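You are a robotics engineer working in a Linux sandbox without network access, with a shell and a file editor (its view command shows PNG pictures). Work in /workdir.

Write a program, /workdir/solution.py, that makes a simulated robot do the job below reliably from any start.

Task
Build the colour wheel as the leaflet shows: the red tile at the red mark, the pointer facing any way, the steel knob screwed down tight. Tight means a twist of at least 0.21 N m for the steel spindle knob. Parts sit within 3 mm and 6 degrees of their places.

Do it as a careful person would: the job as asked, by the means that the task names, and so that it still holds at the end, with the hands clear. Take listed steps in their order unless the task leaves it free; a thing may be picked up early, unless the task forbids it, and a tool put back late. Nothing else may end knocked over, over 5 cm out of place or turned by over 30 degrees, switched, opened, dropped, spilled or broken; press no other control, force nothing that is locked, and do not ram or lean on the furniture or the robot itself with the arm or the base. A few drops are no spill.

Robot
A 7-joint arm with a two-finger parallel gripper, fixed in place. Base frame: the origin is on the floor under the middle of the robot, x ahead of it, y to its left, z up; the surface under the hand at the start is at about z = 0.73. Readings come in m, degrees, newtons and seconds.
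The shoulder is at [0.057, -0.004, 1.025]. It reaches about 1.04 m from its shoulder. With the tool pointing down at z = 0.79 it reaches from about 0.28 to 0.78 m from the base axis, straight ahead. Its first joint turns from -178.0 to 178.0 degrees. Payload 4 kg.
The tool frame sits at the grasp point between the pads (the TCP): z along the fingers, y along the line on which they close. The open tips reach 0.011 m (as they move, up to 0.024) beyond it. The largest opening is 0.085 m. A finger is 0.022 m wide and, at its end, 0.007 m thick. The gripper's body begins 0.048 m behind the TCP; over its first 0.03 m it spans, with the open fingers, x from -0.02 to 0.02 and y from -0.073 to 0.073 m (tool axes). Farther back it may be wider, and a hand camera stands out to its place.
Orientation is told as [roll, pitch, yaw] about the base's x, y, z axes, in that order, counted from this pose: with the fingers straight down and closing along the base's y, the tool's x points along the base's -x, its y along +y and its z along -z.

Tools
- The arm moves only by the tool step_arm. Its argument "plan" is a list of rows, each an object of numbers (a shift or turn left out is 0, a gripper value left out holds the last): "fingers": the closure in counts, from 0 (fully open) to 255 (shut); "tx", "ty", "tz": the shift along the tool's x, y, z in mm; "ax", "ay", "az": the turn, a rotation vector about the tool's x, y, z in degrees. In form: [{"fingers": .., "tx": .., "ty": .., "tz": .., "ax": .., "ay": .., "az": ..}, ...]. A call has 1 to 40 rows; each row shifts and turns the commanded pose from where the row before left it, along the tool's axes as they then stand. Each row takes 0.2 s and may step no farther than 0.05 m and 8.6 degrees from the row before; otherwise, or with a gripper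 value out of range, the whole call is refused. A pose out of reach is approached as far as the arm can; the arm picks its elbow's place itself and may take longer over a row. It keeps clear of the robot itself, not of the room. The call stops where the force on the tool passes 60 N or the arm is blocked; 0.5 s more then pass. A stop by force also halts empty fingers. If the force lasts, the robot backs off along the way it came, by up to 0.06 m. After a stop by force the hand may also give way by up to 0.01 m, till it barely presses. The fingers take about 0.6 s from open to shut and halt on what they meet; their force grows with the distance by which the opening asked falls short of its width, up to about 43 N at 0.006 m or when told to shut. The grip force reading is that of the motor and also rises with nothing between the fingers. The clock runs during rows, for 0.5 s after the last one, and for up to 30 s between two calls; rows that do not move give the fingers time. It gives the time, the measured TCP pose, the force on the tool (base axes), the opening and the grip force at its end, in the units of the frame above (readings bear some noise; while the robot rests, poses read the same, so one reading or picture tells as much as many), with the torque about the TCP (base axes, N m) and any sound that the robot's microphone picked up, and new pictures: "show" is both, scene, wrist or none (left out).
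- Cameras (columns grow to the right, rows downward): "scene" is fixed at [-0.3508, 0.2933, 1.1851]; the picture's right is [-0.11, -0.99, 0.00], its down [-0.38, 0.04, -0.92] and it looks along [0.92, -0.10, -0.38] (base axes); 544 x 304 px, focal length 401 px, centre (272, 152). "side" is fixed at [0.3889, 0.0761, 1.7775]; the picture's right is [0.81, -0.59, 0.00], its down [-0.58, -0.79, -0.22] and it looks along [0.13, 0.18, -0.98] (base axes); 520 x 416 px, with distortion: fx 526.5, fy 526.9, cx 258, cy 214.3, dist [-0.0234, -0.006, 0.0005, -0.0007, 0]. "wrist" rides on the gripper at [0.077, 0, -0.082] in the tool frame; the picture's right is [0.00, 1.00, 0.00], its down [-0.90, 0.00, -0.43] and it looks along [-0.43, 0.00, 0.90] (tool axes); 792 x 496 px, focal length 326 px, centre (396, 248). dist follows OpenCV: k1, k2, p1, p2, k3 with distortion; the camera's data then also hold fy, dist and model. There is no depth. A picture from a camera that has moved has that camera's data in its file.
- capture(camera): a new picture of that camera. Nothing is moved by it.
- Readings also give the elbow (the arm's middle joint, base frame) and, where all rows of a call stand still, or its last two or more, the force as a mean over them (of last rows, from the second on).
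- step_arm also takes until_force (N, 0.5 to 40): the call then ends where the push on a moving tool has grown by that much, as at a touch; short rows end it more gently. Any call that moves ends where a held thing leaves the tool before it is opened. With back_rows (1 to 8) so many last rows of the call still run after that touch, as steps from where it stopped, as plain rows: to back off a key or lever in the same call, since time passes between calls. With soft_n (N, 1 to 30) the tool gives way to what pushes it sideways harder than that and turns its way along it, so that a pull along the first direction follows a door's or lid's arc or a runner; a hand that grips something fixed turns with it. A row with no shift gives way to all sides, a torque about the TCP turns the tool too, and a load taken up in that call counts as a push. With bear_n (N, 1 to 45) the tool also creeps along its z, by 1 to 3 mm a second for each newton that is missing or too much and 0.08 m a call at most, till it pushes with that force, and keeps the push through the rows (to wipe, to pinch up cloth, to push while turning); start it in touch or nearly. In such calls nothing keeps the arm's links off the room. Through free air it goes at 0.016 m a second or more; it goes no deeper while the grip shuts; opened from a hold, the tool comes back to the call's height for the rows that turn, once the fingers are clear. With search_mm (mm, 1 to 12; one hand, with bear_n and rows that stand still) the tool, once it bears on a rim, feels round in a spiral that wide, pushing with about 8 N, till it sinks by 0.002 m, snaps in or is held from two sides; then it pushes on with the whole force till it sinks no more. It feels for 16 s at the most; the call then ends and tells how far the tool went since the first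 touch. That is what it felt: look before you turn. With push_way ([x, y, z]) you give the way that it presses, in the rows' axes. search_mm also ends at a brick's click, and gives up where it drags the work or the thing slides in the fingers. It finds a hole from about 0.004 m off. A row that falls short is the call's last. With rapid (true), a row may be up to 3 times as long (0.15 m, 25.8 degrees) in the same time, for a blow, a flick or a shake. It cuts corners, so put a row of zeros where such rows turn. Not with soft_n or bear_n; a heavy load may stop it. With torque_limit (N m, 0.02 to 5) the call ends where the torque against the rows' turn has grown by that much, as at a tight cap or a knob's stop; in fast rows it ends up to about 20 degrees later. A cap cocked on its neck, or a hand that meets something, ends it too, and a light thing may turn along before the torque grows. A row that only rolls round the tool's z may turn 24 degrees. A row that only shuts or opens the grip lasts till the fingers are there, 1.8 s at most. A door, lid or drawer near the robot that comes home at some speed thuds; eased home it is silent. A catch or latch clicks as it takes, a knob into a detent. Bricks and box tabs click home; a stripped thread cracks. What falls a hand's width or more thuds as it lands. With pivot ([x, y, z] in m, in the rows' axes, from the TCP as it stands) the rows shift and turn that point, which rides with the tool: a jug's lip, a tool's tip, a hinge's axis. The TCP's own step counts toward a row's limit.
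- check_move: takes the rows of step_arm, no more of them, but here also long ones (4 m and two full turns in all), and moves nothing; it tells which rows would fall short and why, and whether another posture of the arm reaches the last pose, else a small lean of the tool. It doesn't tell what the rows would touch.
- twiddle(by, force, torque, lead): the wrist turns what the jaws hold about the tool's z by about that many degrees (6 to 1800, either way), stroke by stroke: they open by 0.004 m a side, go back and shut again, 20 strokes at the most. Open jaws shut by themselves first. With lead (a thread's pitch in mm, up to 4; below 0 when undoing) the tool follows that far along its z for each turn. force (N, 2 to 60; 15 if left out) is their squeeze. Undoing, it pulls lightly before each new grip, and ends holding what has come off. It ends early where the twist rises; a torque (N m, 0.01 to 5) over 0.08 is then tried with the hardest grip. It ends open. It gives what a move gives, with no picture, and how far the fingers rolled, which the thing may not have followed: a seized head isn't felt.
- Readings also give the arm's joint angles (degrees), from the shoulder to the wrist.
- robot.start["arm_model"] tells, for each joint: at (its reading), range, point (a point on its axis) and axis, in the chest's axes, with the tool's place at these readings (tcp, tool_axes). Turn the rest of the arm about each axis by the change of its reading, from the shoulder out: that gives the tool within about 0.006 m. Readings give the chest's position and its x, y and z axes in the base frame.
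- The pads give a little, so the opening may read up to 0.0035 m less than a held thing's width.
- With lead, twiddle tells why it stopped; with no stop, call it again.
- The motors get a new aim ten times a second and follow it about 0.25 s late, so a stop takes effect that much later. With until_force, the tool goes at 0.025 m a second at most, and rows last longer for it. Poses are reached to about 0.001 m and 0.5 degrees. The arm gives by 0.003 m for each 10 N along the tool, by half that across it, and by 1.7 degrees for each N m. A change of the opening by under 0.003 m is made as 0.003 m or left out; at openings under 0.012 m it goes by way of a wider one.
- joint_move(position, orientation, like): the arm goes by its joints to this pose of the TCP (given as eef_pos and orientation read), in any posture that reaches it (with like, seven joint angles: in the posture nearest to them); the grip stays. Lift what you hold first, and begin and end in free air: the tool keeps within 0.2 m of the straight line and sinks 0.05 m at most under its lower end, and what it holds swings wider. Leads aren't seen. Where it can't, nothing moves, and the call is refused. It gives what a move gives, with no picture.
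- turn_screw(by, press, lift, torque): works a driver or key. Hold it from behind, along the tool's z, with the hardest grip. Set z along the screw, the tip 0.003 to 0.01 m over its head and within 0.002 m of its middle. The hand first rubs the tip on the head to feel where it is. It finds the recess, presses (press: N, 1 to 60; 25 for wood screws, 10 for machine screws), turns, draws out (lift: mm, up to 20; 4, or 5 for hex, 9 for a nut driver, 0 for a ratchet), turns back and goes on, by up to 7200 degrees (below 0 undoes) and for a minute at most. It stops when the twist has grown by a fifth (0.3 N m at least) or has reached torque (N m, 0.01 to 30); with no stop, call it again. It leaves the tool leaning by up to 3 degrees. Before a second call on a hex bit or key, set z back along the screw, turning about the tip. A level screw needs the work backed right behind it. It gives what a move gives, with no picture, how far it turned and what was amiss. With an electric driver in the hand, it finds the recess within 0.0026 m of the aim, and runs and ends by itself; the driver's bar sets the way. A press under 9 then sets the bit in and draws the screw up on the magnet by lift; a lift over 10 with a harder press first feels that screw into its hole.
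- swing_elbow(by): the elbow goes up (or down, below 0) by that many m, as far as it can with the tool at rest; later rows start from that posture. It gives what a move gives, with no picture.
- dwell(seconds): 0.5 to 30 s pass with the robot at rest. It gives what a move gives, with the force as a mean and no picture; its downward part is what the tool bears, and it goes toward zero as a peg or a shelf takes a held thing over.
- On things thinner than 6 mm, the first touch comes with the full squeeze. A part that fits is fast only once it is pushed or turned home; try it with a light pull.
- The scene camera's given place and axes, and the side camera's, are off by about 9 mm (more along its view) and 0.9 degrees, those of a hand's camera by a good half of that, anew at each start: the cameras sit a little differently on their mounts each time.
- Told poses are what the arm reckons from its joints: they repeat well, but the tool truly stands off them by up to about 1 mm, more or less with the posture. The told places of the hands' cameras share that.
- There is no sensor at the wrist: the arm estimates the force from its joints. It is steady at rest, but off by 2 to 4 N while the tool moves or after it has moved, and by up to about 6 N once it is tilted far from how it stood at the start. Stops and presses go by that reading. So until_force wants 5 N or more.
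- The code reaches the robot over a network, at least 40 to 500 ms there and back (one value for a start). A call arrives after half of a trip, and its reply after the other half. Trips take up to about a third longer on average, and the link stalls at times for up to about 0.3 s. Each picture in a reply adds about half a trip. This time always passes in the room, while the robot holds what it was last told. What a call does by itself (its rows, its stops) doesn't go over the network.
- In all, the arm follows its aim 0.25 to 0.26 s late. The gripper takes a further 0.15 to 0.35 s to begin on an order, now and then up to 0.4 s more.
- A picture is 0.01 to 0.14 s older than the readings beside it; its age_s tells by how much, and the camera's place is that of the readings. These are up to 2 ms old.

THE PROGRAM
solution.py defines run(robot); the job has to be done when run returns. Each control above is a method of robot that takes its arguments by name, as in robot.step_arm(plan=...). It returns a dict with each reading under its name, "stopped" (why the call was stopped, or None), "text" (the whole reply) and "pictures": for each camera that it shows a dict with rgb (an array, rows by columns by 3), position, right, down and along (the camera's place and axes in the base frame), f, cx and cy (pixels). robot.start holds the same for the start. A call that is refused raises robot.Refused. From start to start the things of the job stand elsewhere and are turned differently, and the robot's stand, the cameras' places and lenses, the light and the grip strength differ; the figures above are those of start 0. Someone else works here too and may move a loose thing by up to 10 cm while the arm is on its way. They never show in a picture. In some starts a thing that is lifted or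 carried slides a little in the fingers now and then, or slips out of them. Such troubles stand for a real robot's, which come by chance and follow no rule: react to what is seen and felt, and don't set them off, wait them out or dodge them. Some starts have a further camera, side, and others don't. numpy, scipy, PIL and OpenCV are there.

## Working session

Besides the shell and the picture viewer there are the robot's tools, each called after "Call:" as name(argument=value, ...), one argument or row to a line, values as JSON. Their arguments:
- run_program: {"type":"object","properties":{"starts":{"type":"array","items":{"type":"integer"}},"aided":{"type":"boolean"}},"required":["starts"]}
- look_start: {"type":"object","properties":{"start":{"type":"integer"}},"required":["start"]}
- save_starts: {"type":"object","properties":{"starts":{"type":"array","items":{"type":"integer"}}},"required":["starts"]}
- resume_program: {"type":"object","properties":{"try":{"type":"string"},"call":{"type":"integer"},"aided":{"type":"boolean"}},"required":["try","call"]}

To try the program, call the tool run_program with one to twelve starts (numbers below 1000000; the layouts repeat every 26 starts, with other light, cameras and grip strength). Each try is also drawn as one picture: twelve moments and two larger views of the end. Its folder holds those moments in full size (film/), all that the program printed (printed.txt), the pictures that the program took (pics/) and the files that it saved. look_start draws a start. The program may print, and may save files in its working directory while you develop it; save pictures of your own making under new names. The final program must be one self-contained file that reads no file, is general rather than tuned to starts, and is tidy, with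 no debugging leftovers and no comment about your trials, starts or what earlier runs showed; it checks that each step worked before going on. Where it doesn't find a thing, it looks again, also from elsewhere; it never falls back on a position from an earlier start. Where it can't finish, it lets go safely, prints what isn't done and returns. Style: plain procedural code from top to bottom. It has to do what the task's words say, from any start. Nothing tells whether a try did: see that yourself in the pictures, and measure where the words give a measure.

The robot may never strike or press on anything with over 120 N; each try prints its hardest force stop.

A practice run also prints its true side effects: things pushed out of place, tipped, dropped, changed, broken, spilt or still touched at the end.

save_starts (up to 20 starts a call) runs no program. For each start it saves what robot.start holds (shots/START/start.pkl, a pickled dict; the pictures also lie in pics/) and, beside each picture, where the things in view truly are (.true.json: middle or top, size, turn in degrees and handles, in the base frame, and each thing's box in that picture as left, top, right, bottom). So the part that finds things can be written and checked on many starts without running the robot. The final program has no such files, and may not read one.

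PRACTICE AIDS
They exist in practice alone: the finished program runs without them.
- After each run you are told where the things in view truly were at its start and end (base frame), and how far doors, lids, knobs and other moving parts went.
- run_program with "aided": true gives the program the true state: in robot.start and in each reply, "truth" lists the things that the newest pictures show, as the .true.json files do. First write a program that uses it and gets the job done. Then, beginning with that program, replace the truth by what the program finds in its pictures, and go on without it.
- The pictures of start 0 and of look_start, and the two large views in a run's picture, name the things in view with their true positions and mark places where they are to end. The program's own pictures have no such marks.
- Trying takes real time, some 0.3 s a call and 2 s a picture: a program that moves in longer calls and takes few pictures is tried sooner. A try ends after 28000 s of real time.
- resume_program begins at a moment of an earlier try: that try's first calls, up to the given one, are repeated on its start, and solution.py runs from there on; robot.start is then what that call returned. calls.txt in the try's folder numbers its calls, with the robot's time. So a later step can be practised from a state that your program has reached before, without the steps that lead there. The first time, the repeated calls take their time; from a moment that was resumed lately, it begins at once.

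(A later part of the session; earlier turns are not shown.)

```bash
cd /workdir; cat src/a_shapes.py
```

```text
"""Builds the colour wheel: eight tiles, three tone discs, spacer, pointer and knob.

Everything is found with the hand camera. Poses are 4 x 4 matrices in the base frame,
lengths are in metres and angles in degrees. `job` holds what is known so far.
"""
import cv2
import numpy as np
from scipy.spatial.transform import Rotation

X, Y, UP = np.eye(3)
FINGERS_DOWN = np.diag([-1.0, 1.0, -1.0])

# The leaflet's order. Seen from above, the tiles follow clockwise from the red mark.
TILES = ['red', 'orange', 'yellow', 'green', 'teal', 'blue', 'purple', 'pink']
STACK = ['black', 'grey', 'white', 'spacer', 'pointer', 'knob']

# Hue, saturation and value (each from, to) once the picture is balanced on the board's tan.
COLOURS = {
    'red': (-12, 14, 0.45, 1, 0.3, 2), 'orange': (16, 42, 0.5, 1, 0.5, 2),
    'yellow': (46, 75, 0.45, 1, 0.55, 2), 'green': (85, 145, 0.35, 1, 0.2, 2),
    'teal': (160, 192, 0.45, 1, 0.2, 2), 'blue': (217, 248, 0.33, 1, 0.2, 2),
    'purple': (255, 292, 0.3, 1, 0.2, 2), 'pink': (295, 347, 0.25, 1, 0.4, 2),
    'black': (0, 360, 0, 0.25, 0, 0.45), 'grey': (0, 360, 0, 0.15, 0.4, 0.72),
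    'white': (0, 360, 0, 0.16, 0.68, 2), 'spacer': (28, 60, 0.52, 1, 0.1, 1.2),
    'pointer': (10, 33, 0.22, 0.68, 0.25, 0.72), 'knob': (0, 360, 0, 0.2, 0.35, 2),
    'table': (190, 216, 0.15, 0.55, 0.25, 1), 'board': (34, 52, 0.22, 0.46, 0.3, 1)}
TAN = np.array([0.647, 0.58, 0.424])

TABLE_HEIGHT = 0.73
SPINDLE_LENGTH = 0.0785
PEG_LENGTH = 0.015
FULL_OPENING = 0.0853
ARM_SPAN = 0.726
STAND_OFF = 0.045


# ---------------------------------------------------------------- poses

def turn(axis, degrees):
    return Rotation.from_rotvec(np.radians(degrees) * np.asarray(axis, float)).as_matrix()


def frame(axes=np.eye(3), place=(0, 0, 0)):
    pose = np.eye(4)
    pose[:3, :3], pose[:3, 3] = axes, place
    return pose


def shift(by):
    return frame(place=by)


def about(point, axis, degrees):
    axes = turn(axis, degrees)
    return frame(axes, point - axes @ point)


def inverse(pose):
    return frame(pose[:3, :3].T, -pose[:3, :3].T @ pose[:3, 3])


def moved(pose, points):
    return points @ pose[:3, :3].T + pose[:3, 3]


def nudged(pose, step):
    return frame(Rotation.from_rotvec(step[3:]).as_matrix() @ pose[:3, :3], pose[:3, 3] + step[:3])


def pose_gap(a, b):
    """The shift and the rotation vector (radians) that take pose a to pose b."""
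    return np.r_[b[:3, 3] - a[:3, 3], Rotation.from_matrix(b[:3, :3] @ a[:3, :3].T).as_rotvec()]


def distance(a, b):
    return np.linalg.norm(a[:3, 3] - b[:3, 3])


def unit(vector):
    return vector / (np.linalg.norm(vector, axis=-1, keepdims=True) + 1e-12)


def angle(a, b):
    return np.degrees(np.arccos(np.clip(a @ b, -1, 1)))


def tilt(pose):
    return min(angle(pose[:3, 2], UP), angle(pose[:3, 2], -UP))


def tool_of(reading):
    axes = Rotation.from_euler('xyz', reading['orientation'], degrees=True).as_matrix()
    return frame(axes @ FINGERS_DOWN, reading['eef_pos'])


# ---------------------------------------------------------------- shapes of the kit and the hand

def ring(radius, count=48, centre=(0, 0)):
    a = np.arange(count) * 2 * np.pi / count
    return centre + radius * np.c_[np.cos(a), np.sin(a)]


def rectangle(x, y):
    return np.array([[x, -y], [x, y], [-x, y], [-x, -y]])


def at_height(outline, z):
    return np.c_[outline, np.full(len(outline), z)]


def inset(outline, by):
    after = unit(np.roll(outline, -1, 0) - outline)[:, ::-1] * [-1, 1]
    before = np.roll(after, 1, 0)
    return outline + by * (after + before) / (1 + (after * before).sum(1))[:, None]


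def along_loop(loop, count):
    """Evenly spread points on a closed line, and the line's direction at each."""
    step = np.roll(loop, -1, 0) - loop
    ends = np.cumsum(np.linalg.norm(step, axis=1))
    run = (np.arange(count) + 0.5) * ends[-1] / count
    k = np.searchsorted(ends, run)
    way = unit(step[k])
    return loop[k] + step[k] - way * (ends[k] - run)[:, None], way


def prism(outline, height, bevel, marks=(), count=64):
    """A flat convex body about its middle. Marks are holes or print: an outline and its depth."""
    top, edge = height / 2, along_loop(outline, count)[0]
    face, crease, shoulder = (at_height(inset(outline, bevel * k), top - bevel * (1 - k)) for k in (1, 0.5, 0))
    corners = np.vstack([face, shoulder])
    return dict(outline=outline, height=height, bevel=bevel, count=count,
                radius=np.linalg.norm(outline, axis=1).max(),
                corners=np.vstack([corners, corners * [1, 1, -1]]),
                skin=np.vstack([at_height(edge, top), at_height(edge, -top), at_height(edge[::2] * 0.55, top)]),
                rims=[along_loop(loop, count) for loop in (face, crease, shoulder)],
                marks=[along_loop(at_height(mark, top - depth), 18) for mark, depth in marks])


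def tile_outline():
    arc = np.radians(np.linspace(-22.2, 22.2, 9))
    outer = 0.09 * np.c_[-np.sin(arc), np.cos(arc)]
    return np.vstack([[[-0.0185, 0.046], [0.0185, 0.046]], outer]) - [0, 0.068]


PEGS = [(-0.013, 0), (0.013, 0)]
BOARD = prism(rectangle(0.1697, 0.2897), 0.009, 0.0005, count=200)
BASE = prism(ring(0.1021, 96), 0.0155, 0.0018, count=160,
             marks=[(np.array([[0.0823, 0], [0.0996, -0.0126], [0.0996, 0.0126]]), 0)])
BASE_ON_BOARD = shift([0.03, 0, 0.0125])
POINTER_REST = prism(rectangle(0.019, 0.0035), 0.007, 0, count=24)
REST_PLACES = [(-0.128, -0.038, 0.008), (-0.128, 0.038, 0.008)]
PAD_PLACE = np.array([0.0111, 0.04685, -0.00935])
PAD_STRIP = prism(rectangle(0.00258, 0.01697), 0.0001, 0, count=48)
TILE = prism(tile_outline(), 0.016, 0.0006, [(ring(0.0034, 24, peg), 0) for peg in PEGS], count=80)
BORE = [(ring(0.0055), 0), (ring(0.0045), 0.001)]
SHAPES = dict.fromkeys(TILES, TILE) | {
    'black': prism(ring(0.028), 0.012, 0.0009, BORE),
    'grey': prism(ring(0.022), 0.012, 0.0009, BORE),
    'white': prism(ring(0.016), 0.012, 0.0009, BORE),
    'spacer': prism(ring(0.008), 0.016, 0.0008, BORE),
    'pointer': prism(np.array([[0.066, 0], [0.048, 0.0095], [-0.048, 0.0095], [-0.066, 0],
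                               [-0.048, -0.0095], [0.048, -0.0095]]),
                     0.009, 0.0004, [(ring(0.0046), 0)], count=100),
    'knob': prism(ring(0.015, 12), 0.016, 0.0009, [(ring(0.0045), 0)])}

CAMERA = frame(turn(Y, -25.4) @ turn(UP, 90), [0.077, 0, -0.082])

# Boxes (low corner, high corner) in the tool frame: body, camera, bracket and plug.
WRIST_BOXES = np.array([[(-0.042, -0.045, -0.33), (0.042, 0.045, -0.07)],
                        [(0.04, -0.025, -0.13), (0.105, 0.025, -0.07)],
                        [(0, -0.05, -0.19), (0.095, 0.05, -0.125)],
                        [(-0.06, -0.025, -0.14), (0, 0.025, -0.085)]])


def tip_reach(width):
    """How far the fingertips stand beyond the TCP: they swing forward as they shut."""
    return np.sqrt(0.0572 ** 2 - (width / 2 - 0.0054) ** 2) - 0.0325


def finger_boxes(width):
    tip, half = tip_reach(width), width / 2
    knee = half + 0.032
    one = np.array([[(-0.011, half, tip - 0.038), (0.011, half + 0.0075, tip)],
                    [(-0.009, half, tip - 0.05), (0.009, half + 0.015, tip - 0.01)],
                    [(-0.0195, half - 0.002, tip - 0.075), (0.0195, half + 0.018, tip - 0.043)],
                    [(-0.0135, half, tip - 0.06), (0.0135, knee + 0.002, tip - 0.044)],
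                    [(-0.0135, half, tip - 0.076), (0.0135, 0.6 * knee + 0.028, tip - 0.06)],
                    [(-0.02, 0, -0.078), (0.02, 0.04, -0.048)],
                    [(-0.02, 0, -0.1), (0.02, 0.073, tip - 0.078)]])
    return np.vstack([one, np.sort(one * [1, -1, 1], axis=1)])


def hand_boxes(width):
    return np.vstack([finger_boxes(width), WRIST_BOXES])


def box_around(name, pose):
    corners = moved(pose, SHAPES[name]['corners'])
    return np.array([[corners.min(0), corners.max(0)]])


def box_corners(boxes):
    choice = np.indices((2, 2, 2)).reshape(3, 8).T
    return np.where(choice, boxes[:, 1:], boxes[:, :1])


def seat(base, name):
    """The pose that a part is to have on the base."""
    top = base @ shift(UP * BASE['height'] / 2)
    if name in TILES:
        return top @ frame(turn(UP, -90 - 45 * TILES.index(name))) @ shift([0, 0.068, TILE['height'] / 2])
    under = sum(SHAPES[other]['height'] for other in STACK[:STACK.index(name)])
    return top @ shift(UP * (under + SHAPES[name]['height'] / 2))
```

```bash
cd /workdir; cat src/b_vision.py
```

```text
# ---------------------------------------------------------------- fitting shapes to pictures

def view_of(reading, mounting):
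    picture, tool = reading['pictures']['wrist'], tool_of(reading)
    return dict(image=cv2.GaussianBlur(picture['rgb'].astype(np.float32), (0, 0), 0.7),
                tool=tool, camera=tool @ mounting, f=picture['f'],
                centre=np.array([picture['cx'], picture['cy']]) - 0.5,
                boxes=finger_boxes(reading['width']))


def project(view, points):
    local = moved(inverse(view['camera']), points)
    return view['centre'] + view['f'] * local[..., :2] / np.maximum(local[..., 2:], 1e-3)


def sample(image, pixels):
    pixels = pixels.astype(np.float32).reshape(len(pixels), -1, 2)
    return cv2.remap(image, pixels[..., 0], pixels[..., 1], cv2.INTER_LINEAR,
                     borderMode=cv2.BORDER_REPLICATE)


def in_sight(view, points, margin=0.0015):
    """Which points fall inside the picture without being hidden by the hand."""
    back = inverse(view['tool'])
    eye = moved(back, view['camera'][:3, 3])
    rays = moved(back, points) - eye + 1e-9
    a = (view['boxes'][:, None, 0] - margin - eye) / rays
    b = (view['boxes'][:, None, 1] + margin - eye) / rays
    enter, leave = np.minimum(a, b).max(-1), np.maximum(a, b).min(-1)
    pixels = project(view, points)
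    inside = (pixels > 3).all(1) & (pixels < np.array(view['image'].shape[1::-1]) - 4).all(1)
    return inside & ~((enter < leave) & (enter < 1)).any(0)


def shape_edges(view, shape, pose):
    """Points and directions on the edges a view shows. Kind: 0 outline, 1 crease, 2 mark."""
    eye = moved(inverse(pose), view['camera'][:3, 3])
    pixels = project(view, moved(pose, shape['corners'])).astype(np.float32)
    hull = cv2.convexHull(pixels, returnPoints=False).ravel()
    pieces = [(*along_loop(shape['corners'][hull], shape['count']), 0)]
    if abs(eye[2]) > shape['height'] / 2 + 0.2 * np.linalg.norm(eye):
        near, scale = np.array([1, 1, np.sign(eye[2])]), view['f'] / np.linalg.norm(eye)
        face, crease, shoulder = shape['rims']
        facing = np.cross(unit(eye - crease[0]), crease[1])[:, 2]
        side = facing * shape['height'] * scale > 3
        wide = (facing + abs(unit(eye)[2])) * shape['bevel'] * scale > 1.3
        pieces += [(at[seen] * near, way[seen], 1)
                   for (at, way), seen in ((face, wide), (crease, side & ~wide), (shoulder, side & wide))]
        pieces += [(at * near, way, 2) for at, way in shape['marks']]
    at, way = (np.vstack([piece[k] for piece in pieces]) for k in (0, 1))
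    kind = np.concatenate([np.full(len(piece[0]), piece[2]) for piece in pieces])
    return moved(pose, at), way @ pose[:3, :3].T, kind


def edge_offsets(view, pixels, normals, reach):
    """How far along each normal the picture has an edge (in pixels), and how strong it is."""
    steps = np.arange(-reach - 1.5, reach + 1.6, 0.5)
    profile = sample(view['image'], pixels[:, None] + steps[:, None] * normals[:, None])
    change = profile[:, 2:] - profile[:, :-2]
    slope = np.maximum(0, -change.sum(2)) if view.get('lighter_inside') else np.linalg.norm(change, axis=2)
    left, middle, right, steps = slope[:, :-2], slope[:, 1:-1], slope[:, 2:], steps[2:-2]
    peaks = middle * (middle >= left) * (middle >= right)
    k = (np.sqrt(peaks) * np.exp(-0.7 * (steps / reach) ** 2)).argmax(1)
    left, middle, right, peaks = (a[np.arange(len(k)), k] for a in (left, middle, right, peaks))
    fine = 0.25 * (right - left) / np.maximum(2 * middle - left - right, 1e-6)
    return steps[k] + np.clip(fine, -0.25, 0.25), peaks


def edge_terms(view, shape, pose, reach):
    """The mismatch of a shape's edges with one picture, as weighted least-squares terms."""
    points, way, kind = shape_edges(view, shape, pose)
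    seen = in_sight(view, points)
    if seen.sum() < 8:
        return None
    points, way, kind = points[seen], way[seen], kind[seen]
    pixels = project(view, points)
    normals = unit(project(view, points + 1e-4 * way) - pixels)[:, ::-1] * [1, -1]
    offset, strength = edge_offsets(view, pixels, normals, reach)
    weight = np.clip(strength / 12, 0, 1) ** 2 / (1 + (offset / (0.3 * reach)) ** 2) ** 2
    weight *= np.where(kind == 1, 0.4, 1) / max(1, reach / 2) ** 2
    local = moved(inverse(view['camera']), points)
    slope = np.c_[normals, -(normals * local[:, :2]).sum(1) / local[:, 2]] * view['f'] / local[:, 2:]
    return dict(points=points, slope=slope @ view['camera'][:3, :3].T, offset=offset, weight=weight,
                support=np.clip(strength / 10, 0, 1) / (1 + (offset / 0.9) ** 2),
                kind=kind, share=seen.mean())


def slopes_about(terms, point):
    return np.c_[terms['slope'], np.cross(terms['points'] - point, terms['slope'])]


def fit(views, shape, pose, reaches, slack):
    """Moves a shape onto the pictures' edges. Slack is the first pose's doubt (m, radians)."""
    first, stiffness = pose, 1 / np.square(slack)
    for reach in reaches:
        matrix, pull = np.diag(stiffness), stiffness * pose_gap(pose, first)
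        for terms in filter(None, (edge_terms(view, shape, pose, reach) for view in views)):
            slopes = slopes_about(terms, pose[:3, 3])
            matrix = matrix + slopes.T @ (slopes * terms['weight'][:, None])
            pull = pull + slopes.T @ (terms['weight'] * terms['offset'])
        pose = nudged(pose, np.linalg.solve(matrix, pull))
    return pose


def pad_terms(views, reach):
    """The mismatch of the light strips on the open fingers' sides, which all views show alike."""
    blend = dict(views[-1], image=np.mean([view['image'] for view in views], 0),
                 boxes=np.empty((0, 2, 3)), lighter_inside=True)
    strips = [blend['tool'] @ frame(np.c_[Y, UP, X], PAD_PLACE * [1, side, 1]) for side in (-1, 1)]
    found = filter(None, (edge_terms(blend, PAD_STRIP, strip, reach) for strip in strips))
    return [dict(terms, weight=100 * terms['weight']) for terms in found]


def calibrate(job, views, reaches, with_pads):
    """Fits the camera's true mounting together with the level poses of the base and the board."""
    stiffness = 1 / np.square([0.004] * 3 + [0.006] * 3 + [0.01, 0.01, 0.01, 0.05] * 2)
    for reach in reaches:
        matrix, pull = np.diag(stiffness), np.zeros(14)
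        pull[:6] = stiffness[:6] * pose_gap(np.eye(4), inverse(job['mounting']) @ CAMERA)
        groups = []
        for view in views:
            view['camera'] = view['tool'] @ job['mounting']
            groups += [(edge_terms(view, BASE, job['base'], reach), view['camera'], 6, job['base']),
                       (edge_terms(view, BOARD, job['board'], reach), view['camera'], 10, job['board'])]
        if with_pads:
            groups += [(terms, views[-1]['camera'], None, None) for terms in pad_terms(views, reach)]
        for terms, camera, column, pose in groups:
            if terms:
                slopes = np.zeros((len(terms['offset']), 14))
                slopes[:, :6] = -slopes_about(terms, camera[:3, 3]) @ np.kron(np.eye(2), camera[:3, :3])
                if column:
                    slopes[:, column:column + 4] = slopes_about(terms, pose[:3, 3])[:, [0, 1, 2, 5]]
                matrix += slopes.T @ (slopes * terms['weight'][:, None])
                pull += slopes.T @ (terms['weight'] * terms['offset'])
        step = np.linalg.solve(matrix, pull)
        job['mounting'] = job['mounting'] @ nudged(np.eye(4), step[:6])
        for body, (x, y, z, yaw) in zip(('base', 'board'), step[6:].reshape(2, 4)):
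            job[body] = nudged(job[body], np.array([x, y, z, 0, 0, yaw]))
    for view in views:
        view['camera'] = view['tool'] @ job['mounting']


# ---------------------------------------------------------------- finding things in pictures

def flattened(view, image, plane, size, cell):
    """A picture as it falls on a plane: columns run along the plane's x, rows along its y."""
    lens = np.array([[view['f'], 0, view['centre'][0]], [0, view['f'], view['centre'][1]], [0, 0, 1]])
    grid = np.array([[cell, 0, -cell * size[0] / 2], [0, cell, -cell * size[1] / 2], [0, 0, 1]])
    warp = lens @ (inverse(view['camera']) @ plane)[:3, [0, 1, 3]] @ grid
    flat = cv2.warpPerspective(image, warp, size, flags=cv2.INTER_LINEAR | cv2.WARP_INVERSE_MAP)
    depth = warp[2, 0] * np.arange(size[0]) + warp[2, 1] * np.arange(size[1])[:, None] + warp[2, 2]
    return flat * np.float32(depth > 0.02)[..., None]


def peaks(score, count, least, apart):
    """The best few cells of a score map, each as (column, row)."""
    score, found = score.copy(), []
    while len(found) < count and score.max() > least:
        row, column = np.unravel_index(score.argmax(), score.shape)
        found.append((int(column), int(row)))
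        cv2.circle(score, found[-1], apart, -1, -1)
    return found


def spot_base(view):
    """The pose of a round plate of the base's size with a red mark at its rim, or None."""
    cell, size = 0.003, (360, 360)
    plane = shift(np.r_[view['tool'][:2, 3], TABLE_HEIGHT + 0.02])
    flat = cv2.GaussianBlur(flattened(view, view['image'], plane, size, cell), (0, 0), 1)
    change = (cv2.Sobel(flat, -1, 1, 0) + 1j * cv2.Sobel(flat, -1, 0, 1)) / 8
    edges = (change ** 2).sum(2) / ((abs(change) ** 2).sum(2) + 25)
    spokes = (np.arange(-40, 41) + 1j * np.arange(-40, 41)[:, None]) * cell
    hoop = (abs(abs(spokes) - BASE['radius']) < 0.005) * np.exp(2j * np.angle(spokes))
    hoop /= abs(hoop).sum()
    votes = sum(cv2.filter2D(np.float32(part(edges)), -1, part(hoop)) for part in (np.real, np.imag))
    for found in peaks(votes, 4, 0.2, 10):
        pose = plane @ shift(np.r_[(np.array(found) - size[0] / 2) * cell, -0.003])
        pose = fit([view], dict(BASE, marks=[]), pose, [8, 6, 4, 3, 2], [0.01] * 3 + [1e-4] * 3)
        circle = moved(pose, at_height(ring(0.093, 180), BASE['height'] / 2))
        colour = sample(view['image'], project(view, circle))[:, 0]
        red = (colour[:, 0] > 1.45 * colour[:, 1:].max(1)) & in_sight(view, circle)
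        if 2 <= red.sum() <= 10:
            way = (circle[red] - pose[:3, 3]).mean(0)
            pose = frame(turn(UP, np.degrees(np.arctan2(way[1], way[0]))), pose[:3, 3])
            terms = edge_terms(view, BASE, pose, 2)
            if terms and terms['share'] > 0.6 and terms['support'].mean() > 0.5:
                return pose
    return None


def balance(job, view):
    """Adds a view's colours, set against the board's tan, and the pixels the hand leaves free."""
    spots = board_spots(job, 0.02, 0.01)
    spots = spots[in_sight(view, spots)]
    if len(spots) > 40:
        job['tan'] = np.median(sample(view['image'], project(view, spots))[:, 0], 0)
    view['hsv'] = cv2.cvtColor(view['image'] * np.float32(TAN / job['tan']), cv2.COLOR_RGB2HSV)
    view['free'] = np.ones(view['image'].shape[:2], np.float32)
    for corners in box_corners(view['boxes'] + [[-0.002], [0.002]]):
        pixels = project(view, moved(view['tool'], corners)).astype(np.int32)
        cv2.fillConvexPoly(view['free'], cv2.convexHull(pixels), 0)


def board_spots(job, spacing, margin):
    """A grid of points on the board's top, clear of its edges and of the base."""
    x, y = (np.arange(margin - half, half - margin, spacing) for half in BOARD['outline'].max(0))
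    spots = moved(job['board'], at_height(np.dstack(np.meshgrid(x, y)).reshape(-1, 2), BOARD['height'] / 2))
    return spots[np.linalg.norm(spots - job['base'][:3, 3], axis=1) > BASE['radius'] + margin]


def coloured(hsv, name):
    hue_from, hue_to, pale, rich, dark, bright = COLOURS[name]
    hue, saturation, value = np.moveaxis(hsv, -1, 0)
    return (((hue - hue_from) % 360 <= hue_to - hue_from) & (saturation >= pale) & (saturation <= rich)
            & (value >= dark) & (value <= bright))


def colour_share(views, name, plane, size, cell):
    """For each cell of a plane, the share of the views that show the colour there."""
    total = sum(flattened(view, np.dstack([coloured(view['hsv'], name) * view['free'], view['free']]),
                          plane, size, cell) for view in views)
    return total[..., 0] / np.maximum(total[..., 1], 1)


def stencil(shape, yaw, cell):
    """A filter that answers to a patch of the shape's outline standing out from its surround."""
    reach = int(shape['radius'] / cell) + 6
    inside = np.zeros((2 * reach + 1, 2 * reach + 1), np.uint8)
    corners = shape['outline'] @ turn(UP, yaw)[:2, :2].T / cell + reach
    cv2.fillConvexPoly(inside, np.int32(corners * 16), 1, shift=4)
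    around = cv2.dilate(inside, np.ones((3, 3)), iterations=3) - inside
    return np.float32(inside / inside.sum() - around / around.sum())


def patches(views, name, plane, half, levels):
    """Level poses at which the views agree on a patch of the part's colour and outline."""
    shape, cell = SHAPES[name], 0.002
    size = (int(2 * half[0] / cell), int(2 * half[1] / cell))
    yaws = range(0, 360, 15) if name in TILES else range(0, 180, 10) if name == 'pointer' else [0]
    best, source = np.full(size[::-1], -1, np.float32), np.zeros((size[1], size[0], 2))
    for level in levels:
        share = colour_share(views, name, plane @ shift(UP * level), size, cell)
        for yaw in yaws:
            match = cv2.filter2D(share, -1, stencil(shape, yaw, cell), borderType=cv2.BORDER_CONSTANT)
            source[match > best] = level, yaw
            best = np.maximum(best, match)
    found = []
    for column, row in peaks(best, 4, 0.15, 10):
        level, yaw = source[row, column]
        place = [(column - size[0] / 2) * cell, (row - size[1] / 2) * cell, level - shape['height'] / 2]
        found.append(plane @ frame(turn(UP, yaw), place))
    return found


def likeness(views, name, pose):
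    """From 0 to 1: how well the pictures bear out the part's edges, holes and colour at a pose."""
    shape, scores, shares = SHAPES[name], [], []
    for view in views:
        own = fit([view], shape, pose, [2, 2], [0.0003] * 3 + [1e-4] * 3)
        terms = edge_terms(view, shape, own, 2)
        eye = moved(inverse(own), view['camera'][:3, 3])
        face = 0 if name == 'spacer' else np.sign(eye[2]) * shape['height'] / 2
        spots = moved(own, at_height(along_loop(shape['outline'] * 0.72, 24)[0], face))
        spots = spots[in_sight(view, spots)]
        if terms and terms['share'] > 0.3 and len(spots):
            edges, holes = terms['support'], terms['support'][terms['kind'] == 2]
            tint = coloured(sample(view['hsv'], project(view, spots)), name).mean()
            scores.append([edges.mean(), holes.mean() if len(holes) else edges.mean(), tint])
            shares.append(terms['share'])
    if len(scores) < np.clip(len(views), 1, 2):
        return 0.0
    edges, holes, tint = np.average(scores, 0, shares)
    return (0.7 * edges + 0.3 * holes) * min(1, 0.4 + 1.2 * tint)


def tipped(name, pose):
    """A level pose and the same leaning or lying in several ways, as starts for a fit."""
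    leans = [90] if name == 'spacer' else [18] if name in TILES + ['pointer'] else [32]
    ways = range(0, 180, 30) if name == 'spacer' else range(0, 360, 60)
    return [pose] + [about(pose[:3, 3], turn(UP, way) @ X, lean) @ pose for lean in leans for way in ways]


def best_fit(views, name, starts):
    shape, slack = SHAPES[name], [0.004] * 3 + [0.2] * 3
    rough = [fit(views, shape, start, [9, 7, 5, 4, 3], slack) for start in starts]
    rough.sort(key=lambda pose: -likeness(views, name, pose))
    fine = [fit(views, shape, pose, [6, 5, 4, 3, 3, 2, 2], slack) for pose in rough[:3]]
    return max(((likeness(views, name, pose), pose) for pose in fine), key=lambda pair: pair[0])


def clearest(views, name, pose):
    """Up to three views that show the part at this pose well, the nearest first."""
    corners = moved(pose, SHAPES[name]['corners'])
    clear = [view for view in views if in_sight(view, corners).mean() > 0.7]
    return sorted(clear, key=lambda view: np.linalg.norm((view['camera'] - pose)[:3, 3] * [2, 2, 1]))[:3]


def sightings(views, name, plane, half, levels):
    """Possible poses of a part around the plane's origin, each with its likeness."""
    guesses = [(clearest(views, name, guess), guess) for guess in patches(views, name, plane, half, levels)]
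    return [best_fit(clear, name, tipped(name, guess)) for clear, guess in guesses if len(clear) >= 2]
```

```bash
cd /workdir; cat src/c_motion.py src/d_find.py
```

```text
# ---------------------------------------------------------------- where the hand can go

def arm_of(start):
    model, chest = start['arm_model'], frame(np.array(start['chest axes']).T, start['chest position'])
    tool = chest @ frame(Rotation.from_matrix(np.array(model['tool_axes']).T).as_matrix(), model['tcp'])
    points = moved(chest, np.array(model['point']))
    return dict(at=np.array(model['at']), range=np.array(model['range']), tool=tool, points=points,
                axes=unit(np.array(model['axis'])) @ chest[:3, :3].T,
                shoulder=np.r_[points[0, :2], points[1, 2]], wrist=moved(inverse(tool), points[5]))


def forward(arm, joints):
    """The tool's pose at these joint angles, and a point on each joint's axis and its direction."""
    pose, points, axes = np.eye(4), [], []
    for point, axis, degrees in zip(arm['points'], arm['axes'], joints - arm['at']):
        points.append(moved(pose, point))
        axes.append(pose[:3, :3] @ axis)
        pose = pose @ about(point, axis, degrees)
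    return pose @ arm['tool'], np.array(points), np.array(axes)


def bearing(arm, point):
    x, y = point[:2] - arm['shoulder'][:2]
    return np.degrees(np.arctan2(y, x))


def overreach(arm, pose):
    """The shift by which a pose lies beyond the stretched arm."""
    out = moved(pose, arm['wrist']) - arm['shoulder']
    return unit(out) * max(0, np.linalg.norm(out) - ARM_SPAN)


def posture(arm, pose):
    """Joint angles for a pose, with the elbow up and clear of the joints' limits, or None."""
    if overreach(arm, pose).any():
        return None
    joints = np.array([bearing(arm, moved(pose, arm['wrist'])), 50, 0, 60, 0, 70, 0])
    x, y = (forward(arm, joints)[0][:3, :3].T @ pose[:3, 0])[:2]
    joints[6], free = -np.degrees(np.arctan2(y, x)), [0, 1, 3, 4, 5, 6]
    for _ in range(30):
        reached, points, axes = forward(arm, joints)
        gap = pose_gap(reached, pose) * np.repeat([1, 0.3], 3)
        if np.linalg.norm(gap) < 3e-4:
            joints = (joints + 180) % 360 - 180
            inside = (joints > arm['range'][:, 0] + 8) & (joints < arm['range'][:, 1] - 8)
            return joints if inside.all() and joints[5] > 15 else None
        slopes = np.c_[np.cross(axes, reached[:3, 3] - points), 0.3 * axes][free]
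        step = np.degrees(slopes @ np.linalg.solve(slopes.T @ slopes + 1e-5 * np.eye(6), gap))
        joints[free] += step * min(1, 20 / abs(step).max())
    return None


def floor_under(job, points):
    """The height of the table, the board or the base at each point."""
    heights = np.full(len(points), job['board'][2, 3] - BOARD['height'] / 2)
    on_board = (abs(moved(inverse(job['board']), points)[:, :2]) < BOARD['outline'].max(0)).all(1)
    on_base = np.linalg.norm(points[:, :2] - job['base'][:2, 3], axis=1) < BASE['radius']
    heights[on_board] += BOARD['height']
    heights[on_base] = job['base'][2, 3] + BASE['height'] / 2
    return heights


def obstacles(job, without=None):
    """Everything that stands up from the floor, as balls: rows of x, y, z and radius."""
    spindle = np.outer(BASE['height'] / 2 + np.linspace(0, SPINDLE_LENGTH - 0.003, 30), UP)
    pegs = at_height(PEGS, PEG_LENGTH - TILE['height'] / 2 - 0.003)
    groups = [(job['base'], spindle, 0.004), (job['base'], BASE['skin'], 0),
              (job['board'], BOARD['skin'], 0), (np.eye(4), job['clutter'], 0.008)]
    groups += [(seat(job['base'], name), pegs, 0.003) for name in TILES]
    groups += [(job['board'] @ shift(place), POINTER_REST['skin'], 0.001) for place in REST_PLACES]
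    groups += [(pose, SHAPES[name]['skin'], 0.001) for name, pose in job['parts'].items()
               if name not in (without, job['held'])]
    return np.vstack([np.c_[moved(pose, points), np.full(len(points), radius)]
                      for pose, points, radius in groups])


def clearance(job, balls, boxes, pose):
    """The least gap, up to 0.02, between boxes that ride on the tool and the floor or the balls."""
    corners = moved(pose, box_corners(boxes).reshape(-1, 3))
    gap = min(0.02, (corners[:, 2] - floor_under(job, corners)).min())
    local = moved(inverse(pose), balls[:, :3])
    near = ((local > boxes[:, 0].min(0) - 0.03) & (local < boxes[:, 1].max(0) + 0.03)).all(1)
    outside = np.maximum(boxes[:, None, 0] - local[near], local[near] - boxes[:, None, 1])
    return (np.linalg.norm(np.maximum(outside, 0), axis=2) - balls[near, 3]).min(initial=gap)


# ---------------------------------------------------------------- moving

def take_note(job, reading):
    """Keeps a reading. The aim is what the arm was last told, unless it has stayed short of that."""
    job['reading'], job['tool'] = reading, tool_of(reading)
    gap = pose_gap(job['aim'], job['tool'])
    if reading['stopped'] or np.linalg.norm(gap[:3]) > 0.002 or np.linalg.norm(gap[3:]) > 0.02:
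        log('  rebase', reading['stopped'], mm(gap), reading['ft_force'])  #DEV
        job['aim'] = job['tool']
    if job['held'] and reading['width'] < job['held_width'] / 2:
        print('The', job['held'], 'part has slipped out of the fingers.')
        job['parts'][job['held']] = job['tool'] @ job['hold']
        job['held'] = None
    return reading['stopped']


def glide(job, goals, stride=0.035, **options):
    """Steps the tool through poses in straight lines. Returns why it was stopped, or None."""
    poses = [job['aim']]
    for goal in goals:
        first, gap = poses[-1], pose_gap(poses[-1], goal)
        count = 1 + int(max(np.linalg.norm(gap[:3]) / stride, np.linalg.norm(gap[3:]) / np.radians(8)))
        poses += [nudged(first, gap * (k + 1) / count) for k in range(count)]
    for start in range(0, len(poses) - 1, 40):
        stretch = poses[start:start + 41]
        steps = [pose_gap(np.eye(4), inverse(a) @ b) for a, b in zip(stretch, stretch[1:])]
        plan = [dict(zip(('tx', 'ty', 'tz', 'ax', 'ay', 'az'), np.r_[1000 * step[:3], np.degrees(step[3:])].tolist()))
                for step in steps]
        job['aim'] = stretch[-1]
        if take_note(job, job['robot'].step_arm(plan=plan, **options)):
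            return job['reading']['stopped']
    return None


def set_fingers(job, opening):
    counts = int(np.clip(round(255 * (1 - opening / FULL_OPENING)), 0, 255))
    take_note(job, job['robot'].step_arm(plan=[{'fingers': counts}, {}, {}]))


def picture(job):
    take_note(job, job['robot'].step_arm(plan=[{}], show='wrist'))
    view = view_of(job['reading'], job['mounting'])
    if job['held']:
        view['load'] = job['held']
    return view


def jump(job, goal):
    """Goes to a pose by the joints, which also puts the elbow up. Both ends are high in free air."""
    orientation = Rotation.from_matrix(goal[:3, :3] @ FINGERS_DOWN).as_euler('xyz', degrees=True)
    job['aim'] = goal
    return take_note(job, job['robot'].joint_move(position=goal[:3, 3].tolist(), orientation=orientation.tolist(),
                                                  like=posture(job['arm'], goal).tolist()))


def travel(job, goal):
    """Goes up, across and down, no higher than needed. Returns why it was stopped, or None."""
    arm, start, balls = job['arm'], job['aim'], obstacles(job)
    boxes = hand_boxes(job['reading']['width'])
    if job['held']:
        boxes = np.vstack([boxes, box_around(job['held'], job['hold'])])
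    first, last = np.array(job['reading']['joint angles']), posture(arm, goal)
    count = 2 + int(max(distance(start, goal) / 0.03, abs(last - first).max() / 7))
    line = [start] + [frame(forward(arm, first + share * (last - first))[0][:3, :3],
                            start[:3, 3] + share * (goal - start)[:3, 3])
                      for share in np.arange(1, count) / count] + [goal]
    for level in min(start[2, 3], goal[2, 3]) + np.arange(0, 0.3, 0.012):
        way = [shift(UP * max(0, level - pose[2, 3])) @ pose for pose in line]
        way = [shift(-overreach(arm, pose)) @ pose for pose in way]
        if all(clearance(job, balls, boxes, pose) > 0.014 for pose in way):
            break
    stopped = glide(job, way[:1] * 3 + way[1:] + way[-1:] * 2 + [goal])
    log('  travel level', round(level, 3), 'joints', np.round(job['reading']['joint angles']), 'want', np.round(last), level=2)  #DEV
    return stopped


def look_pose(job, target, yaw, reach, slant):
    """A pose that shows the target from about that far, and that slant from the vertical.

    Yaw counts from the side that faces the robot; the wrist can't roll through 0.
    """
    arm, balls = job['arm'], obstacles(job)
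    axes = turn(UP, bearing(arm, target) + yaw) @ turn(Y, 17 - slant) @ FINGERS_DOWN
    sideways = turn(UP, bearing(arm, target) - 90) @ X
    for extra in np.arange(0, 0.25, 0.03):
        pose = frame(axes, target - axes @ (CAMERA[:3, 3] + (reach + extra) * (turn(Y, -17) @ UP)))
        for lean in (0, 5, 10, -10, 15, 20, -20, 25, 30, 35, 40, 45, 50):
            leaning = about(target, sideways, lean) @ pose
            joints = posture(arm, leaning)
            if joints is not None and joints[3] > 25:
                if clearance(job, balls, hand_boxes(FULL_OPENING), leaning) > 0.018:
                    return leaning
                break
    return None


def look(job, target, stances):
    """Views of a target, one for each stance (yaw, reach, slant) that the arm can take."""
    views = []
    for stance in stances:
        pose = look_pose(job, target, *stance)
        if pose is not None:
            travel(job, pose)
            if job['reading']['width'] < FULL_OPENING - 0.003:
                set_fingers(job, FULL_OPENING)
            views.append(picture(job))
            balance(job, views[-1])
    return views


# ---------------------------------------------------------------- getting to know the scene

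def find_base(job):
    """Sweeps the camera round from high up till it sees the base. Returns that view, or None."""
    arm = job['arm']
    first = bearing(arm, job['tool'][:3, 3])
    for radius, yaw in ((0.5, -60), (0.56, -300), (0.4, -120)):
        for swing in (0, 30, -30, 60, -60, 90, -90):
            place = arm['shoulder'] + turn(UP, first + swing) @ X * radius
            pose = frame(turn(UP, first + swing + yaw) @ turn(Y, 10) @ FINGERS_DOWN, place)
            if posture(arm, pose) is not None and not jump(job, pose):
                view = picture(job)
                base = spot_base(view)
                if base is not None:
                    job['base'], job['board'] = base, base @ inverse(BASE_ON_BOARD)
                    return view
    return None


def calibrate_camera(job, first_view):
    """Looks at the base from all sides to learn its pose and how the camera sits on the hand."""
    views = [first_view]
    for stance in ((-45, 0.34, 15), (-135, 0.32, 25), (-225, 0.32, 25), (-315, 0.34, 15),
                   (-270, 0.22, 42), (-180, 0.22, 10), (-90, 0.22, 42)):
        views += look(job, job['base'][:3, 3], [stance])
        calibrate(job, views, [20, 14, 10, 7, 4, 3], with_pads=False)
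    calibrate(job, views, [14, 12, 10, 8, 6, 4, 3, 2, 2], with_pads=True)
    for view in views:
        balance(job, view)
    return views


def sweep(job, places, yaws):
    """Wide views of places that are given on the board's plane."""
    return [view for x, y in places for view in
            look(job, moved(job['board'], np.array([x, y, 0])), [(yaw, 0.32, 22) for yaw in yaws])]


def map_clutter(job, views):
    """Space around the board counts as filled unless a view sees through it to the bare table."""
    cell, size = 0.01, (90, 110)
    table = job['board'] @ shift(-UP * BOARD['height'] / 2)
    spots = at_height((np.indices(size[::-1])[::-1].reshape(2, -1).T - np.array(size) / 2) * cell, 0)
    masks = []
    for view in views:
        board = np.zeros(view['free'].shape, np.uint8)
        outline = project(view, moved(job['board'], BOARD['corners'])).astype(np.int32)
        cv2.fillConvexPoly(board, cv2.convexHull(outline), 1)
        bare = coloured(view['hsv'], 'table') | coloured(view['hsv'], 'board') & (board > 0)
        masks.append(cv2.erode(bare * view['free'], np.ones((5, 5))))
    filled = (abs(spots[:, :2]) > BOARD['outline'].max(0) + 0.015).any(1)
    for name, pose in job['parts'].items():
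        filled &= np.linalg.norm(moved(table, spots) - pose[:3, 3], axis=1) > SHAPES[name]['radius'] + 0.015
    points = []
    for level in np.arange(0, 0.2, 0.012):
        plane = table @ shift(UP * level)
        bare = np.max([flattened(view, mask[..., None].repeat(2, 2), plane, size, cell)[..., 0]
                       for view, mask in zip(views, masks)], 0) > 0.5
        if level == 0:
            top = np.zeros(bare.shape, np.uint8)
            solid = cv2.morphologyEx(np.uint8(bare), cv2.MORPH_OPEN, np.ones((3, 3)))
            cv2.fillConvexPoly(top, cv2.convexHull(cv2.findNonZero(solid)), 1)
            filled &= cv2.erode(top, np.ones((3, 3))).ravel() > 0
        filled &= ~bare.ravel()
        points.append(moved(plane, spots[filled]))
    job['clutter'] = np.vstack(points)


def at_rest(job, views, name, pose):
    """A fitted pose with its likeness, set flat on the floor where the pictures allow that."""
    shape, score = SHAPES[name], likeness(views, name, pose)
    axis = pose[:3, 2] * np.sign(pose[2, 2] + 1e-9)
    flat = unit(axis * [1, 1, 0]) if tilt(pose) > 65 else UP
    if angle(axis, flat) < 25:
        level = about(pose[:3, 3], unit(np.cross(axis, flat)), angle(axis, flat)) @ pose
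        gap = moved(level, shape['corners'])[:, 2].min() - floor_under(job, level[None, :3, 3])[0]
        lands = abs(gap) < 0.005
        level = fit(views, shape, shift(-UP * gap * lands) @ level, [6, 4, 3, 2, 2],
                    [0.004, 0.004, 1e-4 if lands else 0.004, 1e-4, 1e-4, 0.2])
        if likeness(views, name, level) > score - 0.04:
            score, pose = likeness(views, name, level), level
    return score, pose


def identify(job, views, name, centre, half):
    """The part's likeliest pose around a place, with its likeness. Other parts' places are theirs."""
    plane = frame(job['board'][:3, :3], np.r_[centre[:2], job['board'][2, 3]])
    found = sightings(views, name, plane, half, (0.013, 0.02, 0.036, 0.05))
    if name in job['parts']:
        found.append(best_fit(views[-3:], name, [job['parts'][name]]))
    best = 0, None
    for score, pose in found:
        clear = clearest(views, name, pose)
        score, pose = at_rest(job, clear, name, pose)
        rivals = [best_fit(clear, other, [place])[0] for other, place in job['parts'].items()
                  if other != name and distance(place, pose) < 0.008]
        if score > max([best[0]] + rivals):
            best = score, pose
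    return best


def survey(job, views, names):
    for name in names:
        score, pose = identify(job, views, name, job['board'][:3, 3], (0.36, 0.48))
        log('survey', name, round(score, 2), versus(job, name, pose), level=1 if score < 0.6 else 2)  #DEV
        if score > 0.35:
            job['parts'][name] = pose


def check_neighbours(job, views, name):
    """Follows parts near this one that are no longer where they were."""
    for other, pose in list(job['parts'].items()):
        clear = clearest(views, other, pose)
        if other != name and other not in job['done'] and len(clear) >= 2 and distance(pose, job['parts'][name]) < 0.16:
            score, pose = at_rest(job, clear, other, best_fit(clear, other, [pose])[1])
            if score < 0.55:
                score, pose = identify(job, clear, other, pose[:3, 3], (0.15, 0.15))
                log('  neighbour', other, round(score, 2), versus(job, other, pose))  #DEV
            if score > 0.55:
                job['parts'][other] = pose


def locate(job, name):
    """Gets a part's pose from two close views, and searches when it is gone. Returns the views."""
    for attempt in range(6):
        twist = 17 * attempt
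        if name in job['parts']:
            centre = job['parts'][name][:3, 3]
            views = look(job, centre, [(-45 - twist, 0.19, 30), (-315 + twist, 0.19, 30)])
            score, pose = identify(job, views, name, centre, (0.16, 0.16))
            log(' locate', name, round(score, 2), versus(job, name, pose), level=1 if score < 0.7 else 2)  #DEV
            if score > 0.5:
                job['parts'][name] = pose
                if np.linalg.norm(pose[:3, 3] - centre) < 0.04:
                    check_neighbours(job, views, name)
                    return views
                continue
            del job['parts'][name]
            survey(job, look(job, centre, [(-290 + twist, 0.3, 15), (-70 - twist, 0.3, 15)]), [name])
        if name not in job['parts']:
            places = [(x, y) for x in (-0.12, 0.14) for y in (-0.27, 0, 0.27)]
            survey(job, sweep(job, places, (-50 - twist, -140 - twist)), [name])
    return None
```

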